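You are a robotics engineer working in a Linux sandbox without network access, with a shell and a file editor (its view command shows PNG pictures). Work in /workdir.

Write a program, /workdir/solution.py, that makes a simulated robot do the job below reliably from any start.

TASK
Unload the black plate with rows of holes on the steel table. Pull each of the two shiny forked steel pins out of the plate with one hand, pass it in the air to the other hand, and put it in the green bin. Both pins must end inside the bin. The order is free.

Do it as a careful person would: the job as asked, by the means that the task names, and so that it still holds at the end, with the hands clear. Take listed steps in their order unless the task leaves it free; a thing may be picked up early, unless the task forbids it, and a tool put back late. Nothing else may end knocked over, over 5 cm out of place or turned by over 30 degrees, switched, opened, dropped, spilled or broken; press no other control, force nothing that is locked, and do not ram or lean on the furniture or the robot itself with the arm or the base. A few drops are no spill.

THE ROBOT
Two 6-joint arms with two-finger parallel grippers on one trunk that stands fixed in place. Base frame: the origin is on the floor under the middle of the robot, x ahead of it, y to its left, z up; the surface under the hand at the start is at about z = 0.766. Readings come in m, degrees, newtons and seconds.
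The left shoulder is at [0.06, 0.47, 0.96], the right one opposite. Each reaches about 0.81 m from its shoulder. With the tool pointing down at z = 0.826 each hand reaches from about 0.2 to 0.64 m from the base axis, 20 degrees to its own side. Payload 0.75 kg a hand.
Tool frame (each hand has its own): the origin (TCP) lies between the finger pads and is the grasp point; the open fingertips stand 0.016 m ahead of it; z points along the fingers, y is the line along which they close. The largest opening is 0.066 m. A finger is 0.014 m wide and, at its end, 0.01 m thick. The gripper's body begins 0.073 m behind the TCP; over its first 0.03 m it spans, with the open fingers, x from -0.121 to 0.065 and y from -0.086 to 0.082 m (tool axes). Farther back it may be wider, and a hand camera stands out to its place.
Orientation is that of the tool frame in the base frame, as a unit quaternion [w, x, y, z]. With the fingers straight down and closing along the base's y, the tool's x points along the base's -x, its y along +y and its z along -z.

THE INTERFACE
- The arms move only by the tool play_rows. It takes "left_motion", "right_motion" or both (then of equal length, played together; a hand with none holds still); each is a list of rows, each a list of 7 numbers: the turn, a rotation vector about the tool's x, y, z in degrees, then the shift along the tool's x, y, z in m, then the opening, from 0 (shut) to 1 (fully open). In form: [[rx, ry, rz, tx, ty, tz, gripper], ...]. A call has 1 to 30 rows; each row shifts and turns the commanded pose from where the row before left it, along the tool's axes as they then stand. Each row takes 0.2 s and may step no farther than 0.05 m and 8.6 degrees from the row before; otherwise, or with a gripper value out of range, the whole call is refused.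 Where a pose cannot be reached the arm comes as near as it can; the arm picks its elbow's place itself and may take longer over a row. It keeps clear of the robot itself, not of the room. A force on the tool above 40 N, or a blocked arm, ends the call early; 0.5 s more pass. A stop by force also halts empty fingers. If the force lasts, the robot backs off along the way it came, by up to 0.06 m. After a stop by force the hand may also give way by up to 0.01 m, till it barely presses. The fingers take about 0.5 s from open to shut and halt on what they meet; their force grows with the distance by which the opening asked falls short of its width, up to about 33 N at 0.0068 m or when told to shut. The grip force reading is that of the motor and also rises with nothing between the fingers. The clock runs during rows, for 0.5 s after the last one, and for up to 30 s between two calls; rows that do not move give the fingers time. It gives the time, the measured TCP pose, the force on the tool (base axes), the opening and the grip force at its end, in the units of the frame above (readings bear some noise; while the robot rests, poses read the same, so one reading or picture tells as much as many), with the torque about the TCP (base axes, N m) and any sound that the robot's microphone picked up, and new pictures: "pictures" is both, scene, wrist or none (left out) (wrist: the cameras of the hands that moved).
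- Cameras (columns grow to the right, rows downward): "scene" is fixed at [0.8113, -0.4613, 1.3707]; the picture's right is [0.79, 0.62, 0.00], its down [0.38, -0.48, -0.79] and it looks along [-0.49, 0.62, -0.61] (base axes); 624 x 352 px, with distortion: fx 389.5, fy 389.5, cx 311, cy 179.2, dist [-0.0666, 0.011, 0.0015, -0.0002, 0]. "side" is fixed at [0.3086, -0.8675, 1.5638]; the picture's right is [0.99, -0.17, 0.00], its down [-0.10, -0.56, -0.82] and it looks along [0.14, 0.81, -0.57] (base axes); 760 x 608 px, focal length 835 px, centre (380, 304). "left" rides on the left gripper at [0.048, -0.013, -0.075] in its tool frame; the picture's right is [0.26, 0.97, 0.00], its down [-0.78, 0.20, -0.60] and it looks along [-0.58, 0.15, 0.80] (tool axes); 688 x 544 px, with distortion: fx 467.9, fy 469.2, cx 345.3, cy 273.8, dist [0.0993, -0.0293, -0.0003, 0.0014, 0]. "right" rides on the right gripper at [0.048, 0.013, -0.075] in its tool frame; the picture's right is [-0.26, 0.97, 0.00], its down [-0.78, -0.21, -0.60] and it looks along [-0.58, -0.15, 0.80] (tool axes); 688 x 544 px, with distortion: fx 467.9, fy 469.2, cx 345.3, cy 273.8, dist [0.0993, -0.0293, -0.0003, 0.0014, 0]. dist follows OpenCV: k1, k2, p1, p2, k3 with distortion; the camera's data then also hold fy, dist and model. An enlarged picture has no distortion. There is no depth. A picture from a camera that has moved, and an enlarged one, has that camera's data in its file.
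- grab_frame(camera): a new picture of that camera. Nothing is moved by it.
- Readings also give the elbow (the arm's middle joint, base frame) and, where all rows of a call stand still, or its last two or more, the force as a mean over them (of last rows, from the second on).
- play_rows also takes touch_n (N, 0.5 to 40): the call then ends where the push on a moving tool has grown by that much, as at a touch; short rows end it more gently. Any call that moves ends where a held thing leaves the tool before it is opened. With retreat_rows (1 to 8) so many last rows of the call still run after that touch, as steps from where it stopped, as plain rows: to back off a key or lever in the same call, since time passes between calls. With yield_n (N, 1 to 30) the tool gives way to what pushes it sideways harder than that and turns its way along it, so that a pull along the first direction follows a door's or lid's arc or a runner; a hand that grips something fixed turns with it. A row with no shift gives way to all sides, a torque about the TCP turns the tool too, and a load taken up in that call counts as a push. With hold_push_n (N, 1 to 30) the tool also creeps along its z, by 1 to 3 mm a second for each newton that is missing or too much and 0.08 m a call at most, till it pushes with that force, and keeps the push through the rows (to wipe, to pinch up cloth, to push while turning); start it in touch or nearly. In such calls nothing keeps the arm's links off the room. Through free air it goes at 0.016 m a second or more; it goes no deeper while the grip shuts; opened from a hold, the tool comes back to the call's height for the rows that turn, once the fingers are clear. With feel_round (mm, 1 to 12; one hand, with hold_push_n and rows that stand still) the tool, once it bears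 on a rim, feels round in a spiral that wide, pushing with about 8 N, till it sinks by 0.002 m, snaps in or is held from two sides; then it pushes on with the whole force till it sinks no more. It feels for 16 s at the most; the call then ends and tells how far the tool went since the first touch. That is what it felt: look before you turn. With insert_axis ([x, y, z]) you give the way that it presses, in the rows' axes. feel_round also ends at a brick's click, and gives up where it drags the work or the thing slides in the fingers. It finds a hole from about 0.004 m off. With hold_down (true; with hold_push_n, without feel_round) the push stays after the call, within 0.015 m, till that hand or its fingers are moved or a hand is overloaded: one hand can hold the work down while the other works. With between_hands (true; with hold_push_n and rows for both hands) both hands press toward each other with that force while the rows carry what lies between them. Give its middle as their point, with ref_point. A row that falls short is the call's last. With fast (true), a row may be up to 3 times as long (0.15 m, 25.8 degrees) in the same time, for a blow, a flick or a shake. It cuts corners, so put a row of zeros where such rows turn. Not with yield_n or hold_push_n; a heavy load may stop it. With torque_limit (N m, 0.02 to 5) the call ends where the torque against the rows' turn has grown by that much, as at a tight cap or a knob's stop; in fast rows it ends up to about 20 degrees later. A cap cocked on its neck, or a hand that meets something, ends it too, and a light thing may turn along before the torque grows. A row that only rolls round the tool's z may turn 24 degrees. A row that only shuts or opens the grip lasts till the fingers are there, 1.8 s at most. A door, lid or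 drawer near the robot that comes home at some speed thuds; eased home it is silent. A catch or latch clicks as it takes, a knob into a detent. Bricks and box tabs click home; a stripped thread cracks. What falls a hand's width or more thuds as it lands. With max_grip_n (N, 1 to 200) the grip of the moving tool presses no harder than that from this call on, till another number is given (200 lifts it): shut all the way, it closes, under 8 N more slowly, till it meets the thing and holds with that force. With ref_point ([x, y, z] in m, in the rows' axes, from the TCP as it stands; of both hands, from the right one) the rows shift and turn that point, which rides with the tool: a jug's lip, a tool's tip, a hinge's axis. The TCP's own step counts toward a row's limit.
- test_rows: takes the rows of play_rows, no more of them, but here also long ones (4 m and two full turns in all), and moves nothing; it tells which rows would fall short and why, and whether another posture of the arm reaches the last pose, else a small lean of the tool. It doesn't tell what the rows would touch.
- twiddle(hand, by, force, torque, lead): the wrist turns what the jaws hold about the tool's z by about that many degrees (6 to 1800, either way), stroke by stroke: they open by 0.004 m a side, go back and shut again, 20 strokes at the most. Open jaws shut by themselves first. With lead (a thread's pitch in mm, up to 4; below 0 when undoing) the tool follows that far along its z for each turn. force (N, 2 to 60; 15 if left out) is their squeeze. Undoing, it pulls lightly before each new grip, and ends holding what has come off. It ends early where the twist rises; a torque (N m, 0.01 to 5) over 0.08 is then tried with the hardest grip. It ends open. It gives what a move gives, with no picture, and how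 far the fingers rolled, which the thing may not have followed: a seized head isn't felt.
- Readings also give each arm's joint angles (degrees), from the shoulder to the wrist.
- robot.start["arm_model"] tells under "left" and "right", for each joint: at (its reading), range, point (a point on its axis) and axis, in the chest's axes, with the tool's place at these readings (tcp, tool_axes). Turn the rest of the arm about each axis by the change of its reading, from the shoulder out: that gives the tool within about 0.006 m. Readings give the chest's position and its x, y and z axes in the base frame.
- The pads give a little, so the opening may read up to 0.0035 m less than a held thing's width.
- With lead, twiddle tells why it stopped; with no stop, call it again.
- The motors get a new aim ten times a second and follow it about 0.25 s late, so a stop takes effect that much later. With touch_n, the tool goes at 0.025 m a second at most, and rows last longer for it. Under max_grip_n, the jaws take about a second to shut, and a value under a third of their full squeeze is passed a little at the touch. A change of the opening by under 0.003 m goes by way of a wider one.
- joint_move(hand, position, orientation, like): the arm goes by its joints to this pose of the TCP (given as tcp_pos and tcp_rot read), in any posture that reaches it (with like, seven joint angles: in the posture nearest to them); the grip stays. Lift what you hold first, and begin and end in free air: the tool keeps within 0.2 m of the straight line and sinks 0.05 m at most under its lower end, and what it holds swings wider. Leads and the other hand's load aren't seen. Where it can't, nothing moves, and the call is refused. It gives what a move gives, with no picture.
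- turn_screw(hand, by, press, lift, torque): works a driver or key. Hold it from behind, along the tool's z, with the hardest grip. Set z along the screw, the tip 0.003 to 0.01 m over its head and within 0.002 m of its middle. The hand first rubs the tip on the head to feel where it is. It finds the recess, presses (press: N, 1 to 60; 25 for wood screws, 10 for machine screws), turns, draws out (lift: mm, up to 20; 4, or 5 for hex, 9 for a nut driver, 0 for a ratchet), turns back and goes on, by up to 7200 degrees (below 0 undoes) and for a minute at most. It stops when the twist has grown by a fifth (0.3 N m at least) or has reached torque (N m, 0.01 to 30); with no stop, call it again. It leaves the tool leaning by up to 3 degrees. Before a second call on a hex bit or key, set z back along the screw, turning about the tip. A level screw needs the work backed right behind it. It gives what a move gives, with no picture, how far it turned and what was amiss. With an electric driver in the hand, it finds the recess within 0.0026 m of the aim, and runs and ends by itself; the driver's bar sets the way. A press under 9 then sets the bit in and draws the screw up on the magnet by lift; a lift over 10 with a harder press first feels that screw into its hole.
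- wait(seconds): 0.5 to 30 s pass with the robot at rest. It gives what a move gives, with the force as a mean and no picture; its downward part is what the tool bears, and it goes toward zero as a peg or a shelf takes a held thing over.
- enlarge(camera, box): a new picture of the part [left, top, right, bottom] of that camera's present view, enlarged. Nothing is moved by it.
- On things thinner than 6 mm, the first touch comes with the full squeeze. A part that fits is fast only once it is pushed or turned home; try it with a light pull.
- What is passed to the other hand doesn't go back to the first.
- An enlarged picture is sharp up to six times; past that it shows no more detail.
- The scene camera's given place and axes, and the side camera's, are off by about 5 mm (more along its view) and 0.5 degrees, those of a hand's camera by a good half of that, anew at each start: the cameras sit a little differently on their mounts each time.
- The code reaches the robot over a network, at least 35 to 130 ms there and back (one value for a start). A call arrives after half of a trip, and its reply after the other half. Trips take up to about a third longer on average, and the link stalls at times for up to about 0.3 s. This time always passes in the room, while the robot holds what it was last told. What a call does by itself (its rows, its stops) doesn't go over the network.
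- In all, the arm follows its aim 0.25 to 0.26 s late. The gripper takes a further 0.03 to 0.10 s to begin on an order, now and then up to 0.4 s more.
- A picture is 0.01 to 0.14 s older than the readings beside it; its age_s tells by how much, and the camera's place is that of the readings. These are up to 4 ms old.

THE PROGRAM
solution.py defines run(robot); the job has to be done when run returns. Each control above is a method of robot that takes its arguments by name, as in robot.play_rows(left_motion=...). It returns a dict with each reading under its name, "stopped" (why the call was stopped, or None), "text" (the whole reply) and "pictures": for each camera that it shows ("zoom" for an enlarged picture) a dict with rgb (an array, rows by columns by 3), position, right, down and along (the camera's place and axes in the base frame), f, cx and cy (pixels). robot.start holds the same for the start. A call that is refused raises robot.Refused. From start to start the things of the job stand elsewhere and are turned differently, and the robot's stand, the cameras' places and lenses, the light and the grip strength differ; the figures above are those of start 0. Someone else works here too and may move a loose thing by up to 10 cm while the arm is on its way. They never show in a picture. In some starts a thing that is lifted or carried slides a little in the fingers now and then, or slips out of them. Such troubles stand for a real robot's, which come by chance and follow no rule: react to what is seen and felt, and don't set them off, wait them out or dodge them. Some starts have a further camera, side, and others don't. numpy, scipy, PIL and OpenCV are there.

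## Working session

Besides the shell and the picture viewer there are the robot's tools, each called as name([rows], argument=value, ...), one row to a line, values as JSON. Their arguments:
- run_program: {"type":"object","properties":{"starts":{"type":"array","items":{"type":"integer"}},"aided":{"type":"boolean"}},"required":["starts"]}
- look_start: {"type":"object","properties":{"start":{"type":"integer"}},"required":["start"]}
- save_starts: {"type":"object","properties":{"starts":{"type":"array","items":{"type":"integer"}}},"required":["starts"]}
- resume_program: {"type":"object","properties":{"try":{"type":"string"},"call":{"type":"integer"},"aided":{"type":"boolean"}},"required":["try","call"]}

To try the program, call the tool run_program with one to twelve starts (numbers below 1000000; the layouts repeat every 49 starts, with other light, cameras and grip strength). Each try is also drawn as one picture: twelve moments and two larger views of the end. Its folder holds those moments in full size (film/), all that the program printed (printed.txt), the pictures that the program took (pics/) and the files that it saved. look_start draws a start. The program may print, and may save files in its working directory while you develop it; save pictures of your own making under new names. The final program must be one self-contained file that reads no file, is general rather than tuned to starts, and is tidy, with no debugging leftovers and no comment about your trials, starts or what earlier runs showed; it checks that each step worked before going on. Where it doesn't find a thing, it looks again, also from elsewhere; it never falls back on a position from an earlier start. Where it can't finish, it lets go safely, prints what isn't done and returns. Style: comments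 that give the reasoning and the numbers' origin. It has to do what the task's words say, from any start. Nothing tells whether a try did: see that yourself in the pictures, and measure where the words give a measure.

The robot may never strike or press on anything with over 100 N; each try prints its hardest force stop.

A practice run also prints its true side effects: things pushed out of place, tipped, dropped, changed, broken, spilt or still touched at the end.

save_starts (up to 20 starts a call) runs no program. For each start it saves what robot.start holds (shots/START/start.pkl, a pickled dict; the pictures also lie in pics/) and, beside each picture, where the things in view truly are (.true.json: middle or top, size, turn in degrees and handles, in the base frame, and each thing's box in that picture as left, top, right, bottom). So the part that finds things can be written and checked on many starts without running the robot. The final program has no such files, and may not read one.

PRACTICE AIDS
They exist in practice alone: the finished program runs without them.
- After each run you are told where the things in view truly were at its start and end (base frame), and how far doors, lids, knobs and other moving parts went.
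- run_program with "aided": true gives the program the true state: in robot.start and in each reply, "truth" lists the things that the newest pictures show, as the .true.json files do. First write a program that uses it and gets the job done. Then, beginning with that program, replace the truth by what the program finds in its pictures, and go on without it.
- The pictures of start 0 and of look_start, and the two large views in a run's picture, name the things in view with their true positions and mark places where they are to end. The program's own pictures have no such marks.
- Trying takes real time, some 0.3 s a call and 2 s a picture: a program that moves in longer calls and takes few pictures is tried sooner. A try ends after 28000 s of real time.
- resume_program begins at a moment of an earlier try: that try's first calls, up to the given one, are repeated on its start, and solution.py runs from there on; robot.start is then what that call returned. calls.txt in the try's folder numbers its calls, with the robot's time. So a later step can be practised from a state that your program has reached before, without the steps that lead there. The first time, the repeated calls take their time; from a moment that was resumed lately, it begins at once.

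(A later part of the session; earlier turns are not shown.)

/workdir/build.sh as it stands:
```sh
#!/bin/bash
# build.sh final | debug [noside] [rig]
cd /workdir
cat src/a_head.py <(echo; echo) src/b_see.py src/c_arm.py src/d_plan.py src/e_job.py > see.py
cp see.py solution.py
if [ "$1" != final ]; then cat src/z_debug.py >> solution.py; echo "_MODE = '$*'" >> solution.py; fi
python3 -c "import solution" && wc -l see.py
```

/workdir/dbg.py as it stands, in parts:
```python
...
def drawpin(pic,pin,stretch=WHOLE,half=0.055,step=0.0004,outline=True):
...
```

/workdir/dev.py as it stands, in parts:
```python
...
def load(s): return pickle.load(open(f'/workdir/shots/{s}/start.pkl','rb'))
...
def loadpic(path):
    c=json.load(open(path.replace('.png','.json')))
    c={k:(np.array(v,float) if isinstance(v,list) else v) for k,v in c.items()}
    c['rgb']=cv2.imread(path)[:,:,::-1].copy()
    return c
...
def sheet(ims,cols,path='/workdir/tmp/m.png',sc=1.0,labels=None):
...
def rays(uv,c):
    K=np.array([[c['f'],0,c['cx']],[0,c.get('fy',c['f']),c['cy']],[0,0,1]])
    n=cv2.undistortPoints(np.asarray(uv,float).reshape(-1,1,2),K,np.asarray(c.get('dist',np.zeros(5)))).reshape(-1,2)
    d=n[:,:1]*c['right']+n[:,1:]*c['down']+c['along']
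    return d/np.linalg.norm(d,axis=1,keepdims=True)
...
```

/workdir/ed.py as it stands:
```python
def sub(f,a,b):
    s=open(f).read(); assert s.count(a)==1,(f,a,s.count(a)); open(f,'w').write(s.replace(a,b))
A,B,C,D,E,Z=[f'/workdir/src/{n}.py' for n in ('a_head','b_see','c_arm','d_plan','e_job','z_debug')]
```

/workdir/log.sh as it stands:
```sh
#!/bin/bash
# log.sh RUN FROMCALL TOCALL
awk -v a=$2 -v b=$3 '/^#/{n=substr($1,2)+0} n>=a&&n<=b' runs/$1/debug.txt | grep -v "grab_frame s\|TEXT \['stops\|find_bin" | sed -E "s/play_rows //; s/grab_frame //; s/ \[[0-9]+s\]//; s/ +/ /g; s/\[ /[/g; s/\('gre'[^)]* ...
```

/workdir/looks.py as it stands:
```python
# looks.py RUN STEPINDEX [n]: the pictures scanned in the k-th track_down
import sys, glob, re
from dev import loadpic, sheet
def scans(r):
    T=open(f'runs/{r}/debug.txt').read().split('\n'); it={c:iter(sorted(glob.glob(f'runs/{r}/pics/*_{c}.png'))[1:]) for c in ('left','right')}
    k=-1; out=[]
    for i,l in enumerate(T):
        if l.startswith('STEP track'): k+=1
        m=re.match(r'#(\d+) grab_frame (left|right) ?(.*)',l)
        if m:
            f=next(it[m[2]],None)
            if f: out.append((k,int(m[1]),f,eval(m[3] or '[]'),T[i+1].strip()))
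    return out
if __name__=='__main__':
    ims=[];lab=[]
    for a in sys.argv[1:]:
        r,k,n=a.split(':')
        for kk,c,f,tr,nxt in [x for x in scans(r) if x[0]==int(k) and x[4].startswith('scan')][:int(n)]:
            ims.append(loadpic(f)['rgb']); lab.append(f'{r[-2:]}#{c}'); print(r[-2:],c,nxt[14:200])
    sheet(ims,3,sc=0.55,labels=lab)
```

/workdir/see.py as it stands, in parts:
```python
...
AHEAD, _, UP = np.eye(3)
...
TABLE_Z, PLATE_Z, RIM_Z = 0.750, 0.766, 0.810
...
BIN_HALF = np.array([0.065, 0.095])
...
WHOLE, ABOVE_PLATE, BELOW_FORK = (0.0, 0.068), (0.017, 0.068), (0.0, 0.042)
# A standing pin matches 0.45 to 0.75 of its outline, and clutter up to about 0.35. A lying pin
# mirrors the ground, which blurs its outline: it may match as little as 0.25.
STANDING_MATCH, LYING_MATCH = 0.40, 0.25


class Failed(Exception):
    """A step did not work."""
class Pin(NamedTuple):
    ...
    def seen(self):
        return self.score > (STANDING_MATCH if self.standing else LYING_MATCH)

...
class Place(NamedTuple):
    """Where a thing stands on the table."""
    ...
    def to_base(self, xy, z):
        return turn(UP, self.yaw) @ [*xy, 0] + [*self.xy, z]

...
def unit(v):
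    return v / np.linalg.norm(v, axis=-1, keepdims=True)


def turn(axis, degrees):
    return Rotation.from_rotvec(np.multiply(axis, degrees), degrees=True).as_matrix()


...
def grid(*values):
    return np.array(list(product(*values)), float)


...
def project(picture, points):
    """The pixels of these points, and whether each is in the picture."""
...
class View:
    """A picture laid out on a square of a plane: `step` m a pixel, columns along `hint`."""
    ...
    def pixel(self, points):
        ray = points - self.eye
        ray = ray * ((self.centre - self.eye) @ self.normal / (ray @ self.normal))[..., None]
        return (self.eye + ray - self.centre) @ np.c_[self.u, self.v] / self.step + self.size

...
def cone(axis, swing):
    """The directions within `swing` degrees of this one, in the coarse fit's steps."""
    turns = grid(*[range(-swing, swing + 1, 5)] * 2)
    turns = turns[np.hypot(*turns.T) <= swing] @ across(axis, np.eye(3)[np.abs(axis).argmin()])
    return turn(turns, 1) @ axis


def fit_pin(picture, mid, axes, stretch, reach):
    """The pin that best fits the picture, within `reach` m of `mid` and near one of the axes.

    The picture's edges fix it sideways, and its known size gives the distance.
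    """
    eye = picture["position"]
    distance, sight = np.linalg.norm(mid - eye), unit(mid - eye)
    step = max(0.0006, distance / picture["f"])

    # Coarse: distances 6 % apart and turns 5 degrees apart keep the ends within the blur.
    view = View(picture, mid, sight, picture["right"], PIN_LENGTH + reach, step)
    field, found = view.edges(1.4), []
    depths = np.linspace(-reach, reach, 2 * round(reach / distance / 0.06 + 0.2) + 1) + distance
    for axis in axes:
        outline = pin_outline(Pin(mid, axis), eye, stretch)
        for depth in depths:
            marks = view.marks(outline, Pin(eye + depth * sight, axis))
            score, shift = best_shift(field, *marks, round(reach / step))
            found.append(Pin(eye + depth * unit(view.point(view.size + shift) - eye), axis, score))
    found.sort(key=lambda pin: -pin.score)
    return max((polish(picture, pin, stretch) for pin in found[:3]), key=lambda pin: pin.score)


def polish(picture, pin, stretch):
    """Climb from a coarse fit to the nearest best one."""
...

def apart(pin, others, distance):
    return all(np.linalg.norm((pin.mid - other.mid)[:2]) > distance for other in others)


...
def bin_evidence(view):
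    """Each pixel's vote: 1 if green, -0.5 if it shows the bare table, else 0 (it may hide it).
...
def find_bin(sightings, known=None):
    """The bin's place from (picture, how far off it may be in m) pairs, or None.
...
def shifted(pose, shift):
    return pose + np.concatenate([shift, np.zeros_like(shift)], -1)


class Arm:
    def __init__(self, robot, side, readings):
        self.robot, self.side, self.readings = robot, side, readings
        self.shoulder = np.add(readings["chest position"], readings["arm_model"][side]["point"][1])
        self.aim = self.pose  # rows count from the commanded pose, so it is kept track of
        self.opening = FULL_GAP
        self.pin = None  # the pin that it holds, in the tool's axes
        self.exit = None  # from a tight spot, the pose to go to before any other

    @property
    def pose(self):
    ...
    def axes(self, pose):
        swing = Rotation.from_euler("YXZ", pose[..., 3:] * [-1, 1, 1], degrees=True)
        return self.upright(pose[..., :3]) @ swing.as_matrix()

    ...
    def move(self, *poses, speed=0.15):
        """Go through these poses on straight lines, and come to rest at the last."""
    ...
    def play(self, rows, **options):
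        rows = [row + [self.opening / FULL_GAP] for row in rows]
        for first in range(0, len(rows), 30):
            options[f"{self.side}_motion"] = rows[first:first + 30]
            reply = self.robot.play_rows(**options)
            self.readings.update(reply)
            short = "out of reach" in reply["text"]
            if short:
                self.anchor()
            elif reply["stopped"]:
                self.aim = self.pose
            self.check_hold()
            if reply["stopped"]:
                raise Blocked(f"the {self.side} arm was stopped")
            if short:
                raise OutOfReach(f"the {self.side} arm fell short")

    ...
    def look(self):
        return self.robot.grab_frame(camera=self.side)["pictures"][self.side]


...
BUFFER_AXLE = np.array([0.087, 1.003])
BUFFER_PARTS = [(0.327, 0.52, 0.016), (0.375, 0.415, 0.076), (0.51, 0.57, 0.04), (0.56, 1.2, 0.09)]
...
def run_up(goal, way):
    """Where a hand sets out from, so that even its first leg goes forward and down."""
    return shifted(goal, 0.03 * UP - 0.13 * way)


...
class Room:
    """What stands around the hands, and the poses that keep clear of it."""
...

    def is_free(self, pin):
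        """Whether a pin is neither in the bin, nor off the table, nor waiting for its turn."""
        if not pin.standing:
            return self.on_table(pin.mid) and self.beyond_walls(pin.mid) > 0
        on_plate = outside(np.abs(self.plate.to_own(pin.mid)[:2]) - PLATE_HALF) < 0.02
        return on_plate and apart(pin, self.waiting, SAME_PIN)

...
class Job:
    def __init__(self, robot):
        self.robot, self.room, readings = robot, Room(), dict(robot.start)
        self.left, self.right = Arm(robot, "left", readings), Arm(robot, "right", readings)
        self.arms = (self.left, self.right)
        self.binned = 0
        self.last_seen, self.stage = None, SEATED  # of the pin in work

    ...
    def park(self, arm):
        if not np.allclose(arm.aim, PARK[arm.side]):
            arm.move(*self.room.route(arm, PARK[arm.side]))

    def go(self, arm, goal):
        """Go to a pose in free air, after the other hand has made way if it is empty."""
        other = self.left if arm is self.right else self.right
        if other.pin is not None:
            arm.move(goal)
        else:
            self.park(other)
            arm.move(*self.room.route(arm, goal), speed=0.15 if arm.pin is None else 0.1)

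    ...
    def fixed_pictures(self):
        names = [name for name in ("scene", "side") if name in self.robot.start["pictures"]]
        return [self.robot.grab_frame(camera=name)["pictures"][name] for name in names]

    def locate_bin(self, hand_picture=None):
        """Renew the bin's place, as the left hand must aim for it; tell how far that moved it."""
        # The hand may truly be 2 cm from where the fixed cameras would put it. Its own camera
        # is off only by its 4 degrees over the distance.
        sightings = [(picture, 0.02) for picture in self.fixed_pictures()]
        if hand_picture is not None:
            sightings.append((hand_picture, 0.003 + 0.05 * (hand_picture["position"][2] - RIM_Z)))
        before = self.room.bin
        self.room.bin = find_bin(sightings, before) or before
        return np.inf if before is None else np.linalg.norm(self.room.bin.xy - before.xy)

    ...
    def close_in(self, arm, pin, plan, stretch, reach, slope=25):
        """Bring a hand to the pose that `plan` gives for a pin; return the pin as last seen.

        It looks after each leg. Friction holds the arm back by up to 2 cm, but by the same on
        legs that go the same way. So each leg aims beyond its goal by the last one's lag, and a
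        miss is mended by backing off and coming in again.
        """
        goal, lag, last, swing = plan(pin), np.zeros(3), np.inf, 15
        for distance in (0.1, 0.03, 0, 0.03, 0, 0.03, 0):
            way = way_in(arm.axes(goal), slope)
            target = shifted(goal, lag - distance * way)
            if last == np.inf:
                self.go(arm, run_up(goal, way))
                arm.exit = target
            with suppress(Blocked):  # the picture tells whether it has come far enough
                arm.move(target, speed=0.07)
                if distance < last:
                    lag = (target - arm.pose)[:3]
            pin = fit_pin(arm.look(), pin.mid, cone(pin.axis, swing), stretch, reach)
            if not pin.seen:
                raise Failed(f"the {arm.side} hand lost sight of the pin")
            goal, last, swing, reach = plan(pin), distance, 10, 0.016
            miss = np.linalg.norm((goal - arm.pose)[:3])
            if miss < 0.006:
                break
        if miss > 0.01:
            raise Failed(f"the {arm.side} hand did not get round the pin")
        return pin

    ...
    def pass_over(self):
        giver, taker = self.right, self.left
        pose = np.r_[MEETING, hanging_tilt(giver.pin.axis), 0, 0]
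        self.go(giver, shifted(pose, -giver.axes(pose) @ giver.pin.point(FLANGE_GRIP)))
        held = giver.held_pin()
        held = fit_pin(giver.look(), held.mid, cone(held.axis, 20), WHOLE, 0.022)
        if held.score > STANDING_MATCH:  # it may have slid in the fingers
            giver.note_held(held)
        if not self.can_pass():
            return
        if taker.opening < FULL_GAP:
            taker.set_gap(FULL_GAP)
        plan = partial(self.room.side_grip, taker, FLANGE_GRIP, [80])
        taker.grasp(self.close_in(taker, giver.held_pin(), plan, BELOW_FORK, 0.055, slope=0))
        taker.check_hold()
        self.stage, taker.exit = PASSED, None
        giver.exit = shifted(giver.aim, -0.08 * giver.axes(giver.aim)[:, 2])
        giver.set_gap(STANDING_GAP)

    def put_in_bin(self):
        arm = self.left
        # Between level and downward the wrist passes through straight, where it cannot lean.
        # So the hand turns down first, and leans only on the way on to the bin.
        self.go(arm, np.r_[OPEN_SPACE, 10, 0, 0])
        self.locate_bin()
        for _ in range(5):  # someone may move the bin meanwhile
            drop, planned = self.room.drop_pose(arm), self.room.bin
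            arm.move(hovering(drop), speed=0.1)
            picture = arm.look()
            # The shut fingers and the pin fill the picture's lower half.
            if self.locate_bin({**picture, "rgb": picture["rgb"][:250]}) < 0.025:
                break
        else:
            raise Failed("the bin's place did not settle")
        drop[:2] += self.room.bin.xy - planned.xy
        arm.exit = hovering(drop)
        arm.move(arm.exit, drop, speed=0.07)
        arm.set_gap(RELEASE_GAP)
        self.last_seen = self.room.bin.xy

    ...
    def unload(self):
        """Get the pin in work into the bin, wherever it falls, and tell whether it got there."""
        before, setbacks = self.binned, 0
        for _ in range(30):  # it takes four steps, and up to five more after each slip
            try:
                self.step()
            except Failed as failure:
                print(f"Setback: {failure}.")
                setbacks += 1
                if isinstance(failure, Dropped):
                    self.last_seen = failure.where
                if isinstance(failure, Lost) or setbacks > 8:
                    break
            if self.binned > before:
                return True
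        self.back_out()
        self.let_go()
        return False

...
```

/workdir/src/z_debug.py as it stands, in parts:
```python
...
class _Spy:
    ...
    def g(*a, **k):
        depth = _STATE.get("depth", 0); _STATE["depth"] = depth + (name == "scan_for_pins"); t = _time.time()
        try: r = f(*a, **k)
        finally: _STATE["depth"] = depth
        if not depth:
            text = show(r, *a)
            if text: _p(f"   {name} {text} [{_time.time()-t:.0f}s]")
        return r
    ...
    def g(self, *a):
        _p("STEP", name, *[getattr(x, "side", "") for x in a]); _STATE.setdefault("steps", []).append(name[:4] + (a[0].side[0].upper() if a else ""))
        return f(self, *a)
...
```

View /workdir/tmp/m.png

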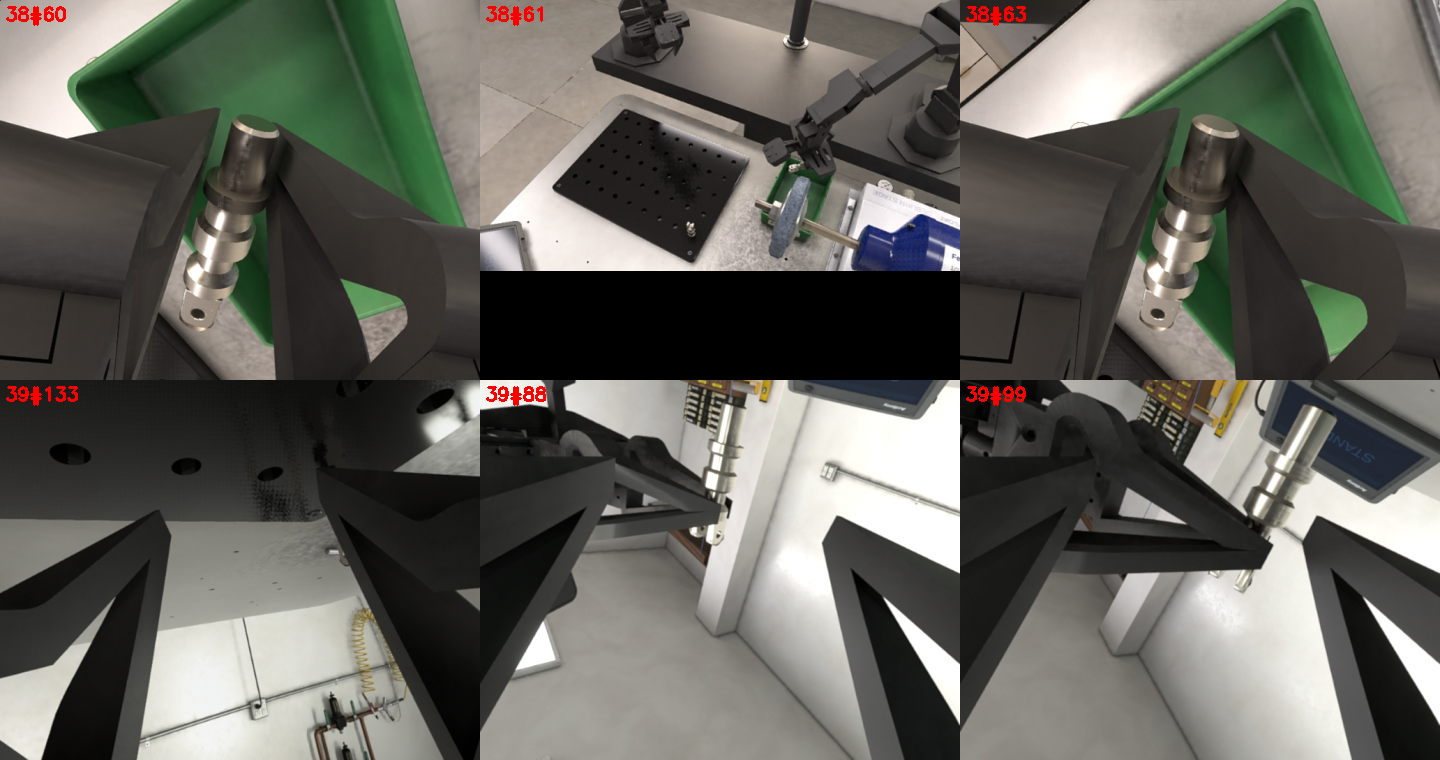

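```bash
cd /workdir && ./log.sh 018_start39 58 113 150 | grep -v "^ gp left\|TEXT\|^ gp right" | sed -E 's/\(\[.555, .005, .784\][^)]*\),? ?//' | awk '/^#6[3-9]|^#7[0-7]/{skip=1} /^#7[89]|^#8/{skip=0} !skip'; grep -A1 "^#96 \|^#61 " runs/018_start39/debug.txt | grep TEXT | cut -c1-500
```

```text
#58 r [.526 -.176 .786] gap .0162 F [-2 0 11] q [28 46 73 14 53 123] 
 note_held right [.02 . .02] [-.983 . -.185]
#59 r [.519 -.182 .793] gap .0161 F [-1 0 -10] q [28 45 72 13 57 124] 
#60 r [.527 -.167 .846] gap .0161 F [-1 -1 -10] q [29 44 64 12 67 127] 
STEP pass_over
 route 2 to [.38 -.043 .956 79.311 . . ]
#61 r [.362 -.014 .872] gap .0002 F [-11 -16 0] q [56 36 74 0 58 134] stopped in row 14 (right hand): the held thing left the tool; the commanded pose
!! raise Dropped the right hand missed the pin or lost it
#62 r [.362 -.014 .872] gap .04 F [-7 -11 0] q [56 36 74 0 58 134] 
STEP track_down
#78 right [([.378, -.154, .775], -89.0, 91)]
 fit_pin .43 [.376 -.154 .768] ax [-.983 .182 . ] moved [1 -2 0]
#79 r [.358 -.147 .784] gap .0405 F [-1 -2 8] q [47 32 98 0 49 -125] 
#80 joint_move r [.358 -.147 .784] gap .0408 F [1 2 10] q [47 32 98 0 49 -125] 
#81 r [.357 -.146 .784] gap .0159 F [0 0 5] q [47 32 98 1 48 -125] 
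 note_held right [.02 . .016] [-1. . .001]
#82 r [.35 -.155 .802] gap .0156 F [0 -1 -10] q [47 30 98 1 54 -125] 
#83 r [.381 -.158 .872] gap .0156 F [-1 1 -10] q [44 27 89 0 68 -125] 
STEP pass_over
#84 r [.378 -.046 .944] gap .0153 F [-7 -9 7] q [53 25 125 0 -58 0] 
#85 right [([.374, -.027, .918], 69.0, 2)]
 fit_pin .41 [.388 -.032 .924] ax [.011 -.032 .999] moved [1 2 0]
 note_held right [.02 . .018] [-.999 . -.044]
#86 l [.317 .079 .939] gap .0658 F [-5 11 6] q [57 14 138 0 -52 -1] 
#87 l [.333 .054 .909] gap .0658 F [-6 9 7] q [57 23 132 0 -55 -1] 
#88 left [([.375, -.026, .919], 69.0, 2)]
 fit_pin .28 [.398 -.09 .932] ax [-.328 -.035 .944] moved [10 -58 8]
!! raise Failed the left hand lost sight of the pin
#89 l [.334 .053 .909] gap .0658 F [-4 6 6] q [57 23 131 0 -55 -1] 
STEP pass_over
#90 l [.238 .223 1. ] gap .0658 F [-8 10 -6] q [54 -10 112 0 77 0] 
#91 r [.379 -.045 .932] gap .0153 F [3 5 -10] q [53 25 125 0 -55 0] 
#92 right [([.374, -.028, .906], 69.0, 5)]
 fit_pin .38 [.389 -.032 .911] ax [.028 .01 1. ] moved [0 1 0]
#93 l [.315 .076 .927] gap .0658 F [-5 10 7] q [57 16 138 0 -54 2] 
#94 l [.331 .051 .896] gap .0658 F [-7 9 8] q [57 25 131 0 -57 2] 
#95 left [([.374, -.028, .907], 69.0, 5)]
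 fit_pin .28 [.38 -.087 .96 ] ax [.112 .417 .902] moved [-9 -55 48]
#96 l [.367 -.028 .916] gap .0658 F [6 -10 -5] q [58 30 111 1 -39 16] stopped in row 10 (left hand): 
!! raise Blocked the left arm was stopped
#97 left [([.395, -.045, .905], 66.0, 5)]
 fit_pin .25 [.401 -.096 .953] ax [.053 .436 .898] moved [21 -8 -7]
#98 l [.383 -.041 .912] gap .0658 F [7 -11 -4] q [58 32 106 1 -35 16] stopped in row 4 (left hand): 
!! raise Blocked the left arm was stopped
#99 left [([.414, -.061, .905], 62.0, 5)]
 fit_pin .25 [.397 -.091 .946] ax [.186 .567 .803] moved [-4 5 -7]
!! raise Failed the left hand lost sight of the pin
#100 l [.33 .05 .89] gap .0658 F [6 -12 -12] q [57 26 131 0 -56 2] 
STEP pass_over
#101 l [.234 .224 1.003] gap .0658 F [-7 9 -7] q [55 -10 112 0 77 0] 
#102 r [.413 -.076 .931] gap .0153 F [0 0 0] q [49 25 125 2 -54 1] 
#103 right [([.41, -.058, .905], 63.0, 5)]
 fit_pin .40 [.424 -.064 .91 ] ax [.073 -. .997] moved [0 0 0]
 note_held right [.019 . .018] [-.999 . -.041]
#104 l [.344 .047 .93 ] gap .0658 F [-5 11 7] q [56 20 129 -1 -50 3] 
#105 l [.361 .021 .901] gap .0658 F [-8 9 8] q [56 29 122 -1 -51 3] 
#106 left [([.409, -.057, .905], 63.0, 5)]
 fit_pin .50 [.421 -.055 .891] ax [.085 .05 .995] moved [-3 9 -19]
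#107 l [.4 -.033 .875] gap .0658 F [-10 12 6] q [56 40 105 0 -45 5] 
#108 left [([.409, -.057, .905], 63.0, 5)]
 fit_pin .57 [.419 -.053 .894] ax [.085 .043 .995] moved [-2 1 2]
#109 l [.417 -.054 .876] gap .0658 F [-10 13 6] q [56 43 98 0 -41 5] 
#110 left [([.409, -.057, .905], 63.0, 5)]
 fit_pin .50 [.418 -.053 .894] ax [.077 .033 .996] moved [-1 0 1]
 side_grip [.417 -.054 .876 80. . -4.789] miss [-.5 .2 .2] ease [1.]
#111 l [.418 -.055 .876] gap .0166 F [-9 13 8] q [56 43 98 0 -41 5] 
 note_held left [-.018 . -.004] [-.989 . -.145]
#112 r [.413 -.075 .93 ] gap .0501 F [1 1 -2] q [49 25 125 2 -54 1] 
#113 r [.361 -.133 .93 ] gap .0501 F [8 7 -11] q [49 17 142 2 -62 1] 
STEP put_in_bin
   TEXT ['stopped in row 14 (right hand): the held thing left the tool; the commanded pose is now the measured one']
   TEXT ['stops so far: 1, the hardest at 40 N', 'stopped in row 10 (left hand): the force on the tool passed its limit at 40 N (the readings are from after the stop) (hand on the other arm); the commanded pose is now the measured one']
```

```bash
cd /workdir && python3 - <<'E'
import numpy as np, cv2
from see import *; from t23 import pic; from dbg import drawpin; from dev import sheet
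np.set_printoptions(precision=3,suppress=True)
ims=[];lab=[]
for c,mid,ax in ((88,[.388,-.032,.924],[.011,-.032,.999]),(95,[.389,-.032,.911],[.028,.01,1]),(106,[.424,-.064,.91],[.073,0,.997])):
    p=pic('018_start39',c); mid=np.array(mid); ax=unit(np.array(ax))
    for reach,sw,m in ((0.055,15,mid),(0.055,10,mid),(0.025,10,mid+[-.005,.015,-.02])):
        q=fit_pin(p,m,cone(ax,sw),BELOW_FORK,reach); print(c,reach,sw,round(q.score,2),np.round((q.mid-mid)*1000),q.axis)
    ims.append(drawpin(p,q,half=0.048)); lab.append(c)
sheet([cv2.resize(i,(260,260)) for i in ims],3,labels=lab)
E
```

```text
88 0.055 15 0.32 [-45.  39.  -9.] [-0.235  0.044  0.971]
88 0.055 10 0.32 [-41.  45. -10.] [-0.059  0.126  0.99 ]
88 0.025 10 0.31 [-45.  39.  -9.] [-0.221  0.031  0.975]
95 0.055 15 0.23 [ 23. -87.  16.] [-0.307  0.098  0.947]
95 0.055 10 0.31 [-47.  38.  -7.] [-0.198  0.124  0.972]
95 0.025 10 0.26 [-14.  -1.  -3.] [-0.186  0.136  0.973]
106 0.055 15 0.47 [ -3.   9. -19.] [0.098 0.054 0.994]
106 0.055 10 0.48 [ -3.  10. -19.] [0.087 0.057 0.995]
106 0.025 10 0.5 [ -4.  10. -19.] [0.099 0.03  0.995]
```

View /workdir/tmp/m.png

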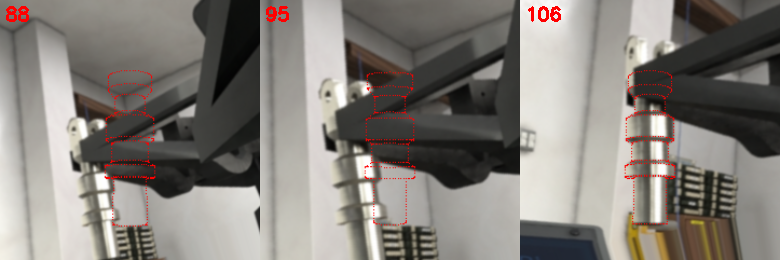

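```bash
cd /workdir && python3 - <<'E'
import numpy as np, cv2
from see import *; from t23 import pic; from dbg import drawpin; from dev import sheet, rays
np.set_printoptions(precision=3,suppress=True)
ims=[];lab=[]
for c,mid in ((88,[.388,-.032,.924]),(95,[.389,-.032,.911])):
    p=pic('018_start39',c); mid=np.array(mid); print(project(p,mid)[0], np.linalg.norm(mid-p['position']))
    best=[]
    for d in np.arange(.13,.24,.01):
        m=p['position']+d*rays([[343,132]],p)[0]
        q=fit_pin(p,m,cone(UP,15),BELOW_FORK,0.008); best.append(q)
    print([round(q.score,2) for q in best]); q=max(best,key=lambda q:q.score); print(c,round(q.score,2),np.round((q.mid-mid)*1000),q.axis,np.linalg.norm(q.mid-p['position']))
    ims+=[cv2.resize(p['rgb'][:260,220:480],(260,260)),cv2.resize(drawpin(p,q,half=0.048),(260,260))]; lab+=[c,'']
sheet(ims,4,labels=lab)
E
```

```text
[322.755 181.094] 0.1922505916765928
[np.float64(0.23), np.float64(0.23), np.float64(0.22), np.float64(0.24), np.float64(0.42), np.float64(0.42), np.float64(0.42), np.float64(0.43), np.float64(0.44), np.float64(0.27), np.float64(0.27)]
88 0.44 [ -2.   8. -18.] [ 0.016 -0.007  1.   ] 0.18045160013649403
[331.139 183.364] 0.1914520566617136
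[np.float64(0.22), np.float64(0.22), np.float64(0.35), np.float64(0.39), np.float64(0.41), np.float64(0.43), np.float64(0.4), np.float64(0.42), np.float64(0.24), np.float64(0.22), np.float64(0.26)]
95 0.43 [ -4.   7. -18.] [0.059 0.039 0.998] 0.18012744727479865
```

View /workdir/tmp/m.png

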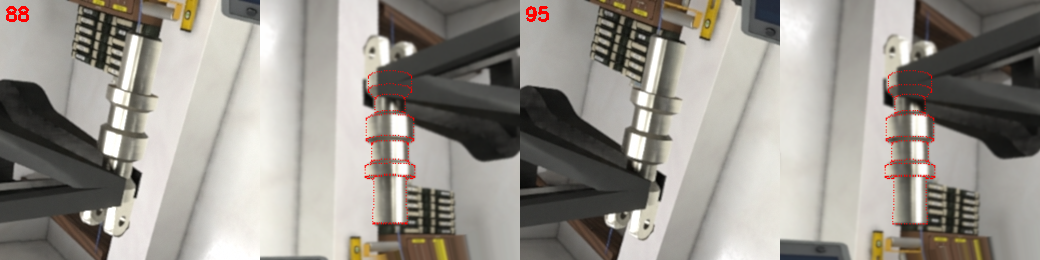

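```bash
cd /workdir && cat > t24.py <<'E'
# first looks of close_in (taker and standing pick): collect picture + prior + logged result
import glob,re,pickle,numpy as np
from looks import scans
out=[]
for r in sorted(glob.glob('runs/01[12467-9]*')+glob.glob('runs/02*')):
    S={x[1]:x for x in scans(r[5:])}; step=None; c=None; seq=[]
    for l in open(r+'/debug.txt'):
        if l[0]=='#': c=int(l.split()[0][1:])
        if l.startswith('STEP'): step=l.split()[1]; n=0
        m=re.match(r'\s+fit_pin (\S+) \[(.*?)\] ax \[(.*?)\] moved \[(.*?)\]',l)
        if m and c in S:
            mid,ax,mv=[np.array(m[i].split(),float) for i in (2,3,4)]; n+=1
            if (step=='pass_over' and n==2) or (step=='pick_up' and n==1 and ax[2]>.8):
                out.append(dict(r=r[5:],c=c,f=S[c][2],step=step,prior=mid-mv/1000,mid=mid,ax=ax,score=float(m[1])))
pickle.dump(out,open('tmp/first.pkl','wb'))
for st in ('pass_over','pick_up'):
    X=[o for o in out if o['step']==st and o['score']>.4]
    print(st,len(X),'score',np.percentile([o['score'] for o in X],[0,5,25,50]),'moved',np.percentile([np.linalg.norm(o['mid']-o['prior'])*1000 for o in X],[50,90,97,100]).round(),'tilt',np.percentile([np.degrees(np.arccos(min(o['ax'][2],1))) for o in X],[50,90,100]).round())
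    print([(o['r'],o['c'],o['score']) for o in out if o['step']==st and o['score']<=.4])
E
python3 t24.py; python3 - <<'E'
import numpy as np
import see; from see import *; from t23 import pic
src=open('/workdir/see.py').read().replace("    found.sort(key=lambda pin: -pin.score)\n","    found.sort(key=lambda pin: -pin.score); ALL[:]=found\n"); g={'ALL':[]}; exec(src,g)
for c,mid,tr in ((88,[.388,-.032,.924],[-2,8,-18]),(95,[.389,-.032,.911],[-4,7,-18])):
    p=pic('018_start39',c); mid=np.array(mid); g['fit_pin'](p,mid,cone(UP,15),BELOW_FORK,0.055); A=g['ALL']
    t=[(i,round(q.score,2)) for i,q in enumerate(A) if np.linalg.norm(np.cross(q.mid-mid-np.array(tr)/1000,unit(q.mid-p['position'])))<0.004]
    print(len(A),[(round(q.score,2),np.round((q.mid-mid)*1000).astype(int).tolist()) for q in A[:4]],'true',t[:4])
E
```

```text
pass_over 63 score [0.46 0.5  0.58 0.62] moved [21. 38. 44. 47.] tilt [ 4.  8. 11.]
[('018_start39', 88, 0.28), ('018_start39', 95, 0.28)]
pick_up 76 score [0.42 0.53 0.59 0.61] moved [17. 25. 30. 34.] tilt [3. 4. 7.]
[('011_start35', 63, 0.34), ('012_start1', 158, 0.23), ('018_start39', 133, 0.25), ('018_start39', 141, 0.26), ('018_start39', 149, 0.26), ('018_start39', 157, 0.25), ('018_start39', 165, 0.25), ('018_start39', 173, 0.27), ('018_start39', 181, 0.26), ('018_start39', 189, 0.26), ('018_start39', 197, 0.24)]
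319 [(0.41, [12, -58, 8]), (0.39, [6, -49, 5]), (0.39, [-43, 37, -8]), (0.38, [-45, 36, -8])] true [(48, 0.33), (87, 0.31), (282, 0.25)]
319 [(0.41, [8, -60, 10]), (0.39, [9, -60, 10]), (0.37, [12, -58, 10]), (0.37, [2, -51, 7])] true [(62, 0.31), (109, 0.3), (119, 0.3), (160, 0.28)]
```

```bash
cd /workdir && cat > t25.py <<'E'
import sys,numpy as np, cv2
from see import *; from t23 import pic; from dev import sheet
def show(p,places):
    v=View(p,np.array([0.35,0.2,RIM_Z]),UP,AHEAD,0.2,0.0015); e=bin_evidence(v); im=np.clip(v.rgb,0,255)*v.seen[...,None]
    im=(0.5*im+0.5*np.dstack([(e<0)*255,(e>0)*255,0*e])).astype(np.uint8).copy()
    for pl,col in zip(places,((255,255,0),(0,128,255))):
        box=[pl.to_base(c*BIN_HALF,z) for c in grid((1,-1),(1,-1)) for z in (TABLE_Z,RIM_Z)]
        cv2.polylines(im,[cv2.convexHull(np.round(v.pixel(np.array(box))).astype(np.int32))],True,col,1)
    return im
if __name__=='__main__':
    r='018_start38'; ims=[]
    for c in (60,63):
        h=pic(r,c); hc={**h,'rgb':h['rgb'][:250]}; s=pic(r,c+1); known=Place(np.array([.344,.208]),-90.)
        e=0.003+0.05*(h['position'][2]-RIM_Z)
        for name,S in (('both',[(s,.02),(hc,e)]),('hand',[(hc,e)]),('scene',[(s,.02)]),('full',[(s,.02),(h,e)])): print(c,name,find_bin(S,known))
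        pl=[Place(np.array([.356,.202]),89),find_bin([(s,.02),(hc,e)],known)]
        ims+=[show(hc,pl),show(s,pl)]
    sheet(ims,4)
E
python3 t25.py
```

```text
60 both Place(xy=array([0.276, 0.208]), yaw=-90.0)
60 hand Place(xy=array([0.356, 0.208]), yaw=-90.0)
60 scene Place(xy=array([0.256, 0.2  ]), yaw=-90.0)
60 full Place(xy=array([0.348, 0.208]), yaw=-90.0)
63 both Place(xy=array([0.352, 0.208]), yaw=-90.0)
63 hand Place(xy=array([0.356, 0.208]), yaw=-90.0)
63 scene Place(xy=array([0.256, 0.2  ]), yaw=-90.0)
63 full Place(xy=array([0.352, 0.208]), yaw=-90.0)
```

View /workdir/tmp/m.png

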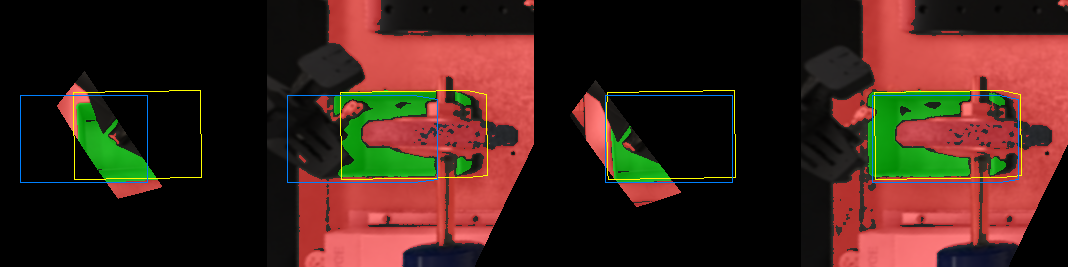

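```bash
cd /workdir && python3 - <<'E'
from ed import *
sub(B,'''def apart(pin''','''def blacked_out(picture, solids):
    """The picture with these convex solids, each given by points, painted black."""
    rgb = np.array(picture["rgb"])
    for points in solids:
        cv2.fillConvexPoly(rgb, cv2.convexHull(project(picture, points)[0].astype(np.int32)), 0)
    return {**picture, "rgb": rgb}


def apart(pin''')
sub(D,'''    def is_free(self, pin):''','''    def buffer(self):
        """Points on the rims of each of the buffer's parts, with 1 cm added all round."""
        ring = (turn(UP, grid(range(0, 360, 30))) @ AHEAD)[:, :2]
        return [np.array([self.plate.to_base((x, y), z) for y in (first - 0.01, last + 0.01)
                          for x, z in BUFFER_AXLE + (radius + 0.01) * ring])
                for first, last, radius in BUFFER_PARTS]

    def is_free(self, pin):''')
sub(E,'''        sightings = [(picture, 0.02) for picture in self.fixed_pictures()]
''','''        # is off only by its 4 degrees over the distance. The bright buffer would pass for table.
        sightings = [(blacked_out(picture, self.room.buffer()), 0.02)
                     for picture in self.fixed_pictures()]
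''')
sub(E,'''        # is off only by its 4 degrees over the distance.
''','')
E
./build.sh debug; cat > t26.py <<'E'
import glob,re,pickle,sys,numpy as np,cv2
from see import *; from t23 import pic
from multiprocessing import Pool
cv2.setNumThreads(1)
X=[]
for r in sorted(glob.glob('runs/01[178]*')):
    T=open(r+'/debug.txt').read().split('\n'); step=None; plate=None; known=None; got=0
    for i,l in enumerate(T):
        if l.startswith('STEP'): step=l.split()[1]
        if 'find_plate' in l: v=[float(x) for x in re.findall(r'-?\d+\.\d*',l)]; plate=Place(np.array(v[:2]),v[2])
        m=re.match(r'#(\d+) grab_frame left (.*)',l)
        if m and step=='put_in_bin' and got<1+('38' in r):
            t=[t for t in eval(m[2]) if t[0]=='gre']
            if t: X.append((r[5:],int(m[1]),plate,Place(np.array(t[0][1][:2]),t[0][2]))); got+=1
def one(x):
    r,c,plate,tr=x; room=Room(); room.plate=plate
    h=pic(r,c); s=pic(r,c+1); b=blacked_out(s,room.buffer()); hc={**h,'rgb':h['rgb'][:250]}; e=0.003+0.05*(h['position'][2]-RIM_Z)
    wrong=Place(tr.xy+[-.07,.02],tr.yaw)
    V=[([(s,.02),(hc,e)],tr),([(b,.02),(hc,e)],tr),([(b,.02),(hc,e)],wrong),([(b,.02),(h,e)],wrong),([(b,.02)],wrong)]
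    return [np.r_[q.xy-tr.xy,((q.yaw-tr.yaw+90)%180-90)/1000]*1000 if (q:=find_bin(*v)) else np.full(3,99.) for v in V]
with Pool(2) as P: A=np.array(P.map(one,X))
d=np.hypot(A[...,0],A[...,1])
for i,n in enumerate(('old','masked','masked,moved','full,moved','scene,moved')): print(n,len(X),np.percentile(d[:,i],[50,90,100]).round(),'yaw',np.percentile(abs(A[:,i,2]),[50,90,100]).round(),[(X[k][0][2:],X[k][1],A[k,i].round().tolist()) for k in np.where(d[:,i]>25)[0]])
E
time python3 t26.py
```

```text
1185 see.py
old 22 [ 6. 13. 80.] yaw [1. 3. 4.] [('8_start38', 60, [-80.0, 6.0, 1.0])]
masked 22 [ 6. 10. 14.] yaw [1. 3. 4.] []
masked,moved 22 [ 8. 22. 69.] yaw [2. 5. 7.] [('7_start30', 65, [-60.0, 11.0, 1.0]), ('8_start38', 60, [-68.0, 10.0, 1.0])]
full,moved 22 [ 7. 17. 21.] yaw [3. 5. 7.] []
scene,moved 22 [12. 71. 73.] yaw [2. 5. 7.] [('1_start22', 45, [-57.0, 14.0, 0.0]), ('7_start30', 65, [-68.0, 11.0, 1.0]), ('8_start38', 60, [-72.0, 14.0, 1.0]), ('8_start38', 63, [-72.0, 14.0, 1.0]), ('8_start41', 66, [-70.0, 14.0, 1.0])]
real	5m11.945s
user	8m58.841s
sys	0m17.022s
```

```bash
cd /workdir && python3 - <<'E'
from ed import *
sub(A,'''# A standing pin matches 0.45 to 0.75 of its outline, and clutter up to about 0.35. A lying pin
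# mirrors the ground, which blurs its outline: it may match as little as 0.25.
STANDING_MATCH, LYING_MATCH = 0.40, 0.25
''','''# An upright pin matches 0.43 to 0.75 of its outline, and clutter up to about 0.35. A lying pin
# mirrors the ground, which blurs its outline: it may match as little as 0.25.
UPRIGHT_MATCH, LYING_MATCH = 0.38, 0.25
''')
sub(A,"STANDING_MATCH if self.standing","UPRIGHT_MATCH if self.standing")
sub(E,"held.score > STANDING_MATCH","held.score > UPRIGHT_MATCH")
sub(B,'''    found.sort(key=lambda pin: -pin.score)
    return max((polish(picture, pin, stretch) for pin in found[:3]), key=lambda pin: pin.score)
''','''
    # Coarse scores are rough and a cluttered place may lead, so several places are polished.
    # One that is 5 cm from the expected place has to match by 0.1 better to rank the same.
    found.sort(key=lambda pin: 40 * np.sum((pin.mid - mid) ** 2) - pin.score)
    places, chosen = view.pixel(np.array([pin.mid for pin in found])) * step, []
    for index, place in enumerate(places):
        if len(chosen) < 6 and (np.linalg.norm(places[chosen] - place, axis=1) < 0.005).sum() < 2:
            chosen.append(index)
    return max((polish(picture, found[i], stretch) for i in chosen), key=lambda pin: pin.score)
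''')
sub(C,'''            elif reply["stopped"]:
                self.aim = self.pose
''','''            if reply["stopped"]:  # this makes the measured poses of both the commanded ones
                self.aim, self.other.aim = self.pose, self.other.pose
''')
sub(C,'''        self.exit = None  # from a tight spot, the pose to go to before any other
''','''        self.exit = None  # from a tight spot, the pose to go to before any other
        self.other = None  # the other arm
''')
sub(E,'''        self.arms = (self.left, self.right)
        self.binned = 0
''','''        self.arms = self.right.other, self.left.other = self.left, self.right
        self.binned = self.setbacks = 0
''')
sub(E,'''        other = self.left if arm is self.right else self.right
        if other.pin is not None:
            arm.move(goal)
        else:
            self.park(other)
''','''        if arm.other.pin is not None:
            arm.move(goal)
        else:
            self.park(arm.other)
''')
sub(E,'''            picture = arm.look()
            # The shut fingers and the pin fill the picture's lower half.
            if self.locate_bin({**picture, "rgb": picture["rgb"][:250]}) < 0.025:
''','''            if self.locate_bin(arm.look()) < 0.025:
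''')
sub(E,'''            if last == np.inf:
                self.go(arm, run_up(goal, way))
                arm.exit = target
''','''            if last == np.inf:  # each new try begins with another view of the pin
                aside = (0, 0.02, -0.02)[self.setbacks % 3] * arm.axes(goal)[:, 1]
                self.go(arm, shifted(run_up(goal, way), aside))
                arm.exit = target = shifted(target, aside)
''')
sub(E,'''            if not pin.seen:
                raise Failed(f"the {arm.side} hand lost sight of the pin")
''','''            if pin.score < (LYING_MATCH if stretch == WHOLE else UPRIGHT_MATCH):
                raise Failed(f"the {arm.side} hand lost sight of the pin")
''')
sub(E,"        before, setbacks = self.binned, 0\n","        before, self.setbacks = self.binned, 0\n")
sub(E,"                setbacks += 1\n","                self.setbacks += 1\n")
sub(E,"or setbacks > 8:","or self.setbacks > 8:")
E
./build.sh debug; cat > t27.py <<'E'
import pickle,numpy as np,cv2,time
from see import *; from dev import loadpic
from multiprocessing import Pool
cv2.setNumThreads(1)
X=[o for o in pickle.load(open('tmp/first.pkl','rb')) if not (o['r']=='018_start39' and o['c']>133)]
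def one(o):
    p=loadpic(o['f']); t=time.time()
    q=fit_pin(p,o['prior'],cone(UP,15),*((BELOW_FORK,.055) if o['step']=='pass_over' else (ABOVE_PLATE,.035)))
    return q.score,np.linalg.norm(q.mid-o['mid'])*1000,np.linalg.norm(q.mid-o['prior'])*1000,time.time()-t
with Pool(2) as P: A=np.array(P.map(one,X))
print(len(X),'time',A[:,3].mean().round(1),'gain',np.percentile(A[:,0]-[o['score'] for o in X],[0,5,50,95]).round(2))
for o,a in zip(X,A):
    if a[1]>6 or a[0]<.47: print(o['r'],o['c'],o['step'],o['score'],a[:3].round(2))
E
python3 t27.py
```

```text
1191 see.py
144 time 4.2 gain [-0.07 -0.02 -0.    0.02]
011_start25 124 pass_over 0.46 [ 0.46  1.37 22.58]
011_start35 63 pick_up 0.34 [ 0.33  0.96 27.39]
011_start35 71 pick_up 0.42 [ 0.41  0.47 22.57]
012_start1 158 pick_up 0.23 [ 0.16 23.62 35.37]
017_start35 65 pick_up 0.44 [ 0.44  0.81 22.62]
018_start39 88 pass_over 0.28 [ 0.41 72.14 20.08]
018_start39 95 pass_over 0.28 [ 0.28 84.36 26.32]
018_start39 133 pick_up 0.25 [ 0.25  0.73 50.15]
```

```bash
cd /workdir && python3 - <<'E'
import numpy as np, cv2, pickle
from see import *; from t23 import pic; from dbg import drawpin; from dev import sheet, loadpic
X={(o['r'],o['c']):o for o in pickle.load(open('tmp/first.pkl','rb'))}; ims=[]
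for k in (('011_start35',63),('017_start35',65),('012_start1',158)):
    o=X[k]; p=loadpic(o['f']); ims+=[cv2.resize(p['rgb'],(278,220),interpolation=cv2.INTER_AREA),cv2.resize(drawpin(p,Pin(o['mid'],unit(o['ax'])),half=0.048),(220,220))]
sheet(ims,6,sc=.9)
src=open('/workdir/see.py').read().replace("    return max((polish(picture, found[i], stretch) for i in chosen)","    ALL[:]=found; print(chosen)\n    return max((polish(picture, found[i], stretch) for i in chosen)"); g={'ALL':[]}; exec(src,g)
o=X['018_start39',95]; p=loadpic(o['f']); mid=o['prior']; g['fit_pin'](p,mid,cone(UP,15),BELOW_FORK,0.055); A=g['ALL']
print([(i,round(q.score,2),np.round((q.mid-mid)*1000).astype(int).tolist(),np.round(q.axis,2).tolist(),round(polish(p,q,BELOW_FORK).score,2)) for i,q in enumerate(A) if np.linalg.norm(np.cross(q.mid-mid-np.array([-4,7,-18])/1000,unit(q.mid-p['position'])))<0.004][:5])
print([(round(q.score,2),np.round((q.mid-mid)*1000).astype(int).tolist()) for q in A[:12]])
E
```

```text
[0, 1, 2, 3, 9, 11]
[(16, 0.3, [-3, 7, -19], [0.0, 0.09, 1.0], np.float64(0.4)), (24, 0.29, [-2, 8, -19], [0.0, 0.17, 0.98], np.float64(0.41)), (33, 0.28, [-4, 6, -19], [0.0, 0.0, 1.0], np.float64(0.39)), (50, 0.27, [-2, 7, -19], [0.09, 0.09, 0.99], np.float64(0.4)), (70, 0.26, [-2, 7, -20], [0.09, 0.0, 1.0], np.float64(0.42))]
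[(0.35, [-27, -5, 0]), (0.33, [-16, 1, -4]), (0.35, [-23, -15, 2]), (0.33, [-10, -8, -1]), (0.33, [-19, -12, 3]), (0.31, [-9, -7, -2]), (0.31, [-5, -17, 1]), (0.32, [-20, -13, 3]), (0.31, [-3, -16, 1]), (0.33, [-26, 7, -6]), (0.32, [-14, -21, 6]), (0.31, [-20, -2, -5])]
```

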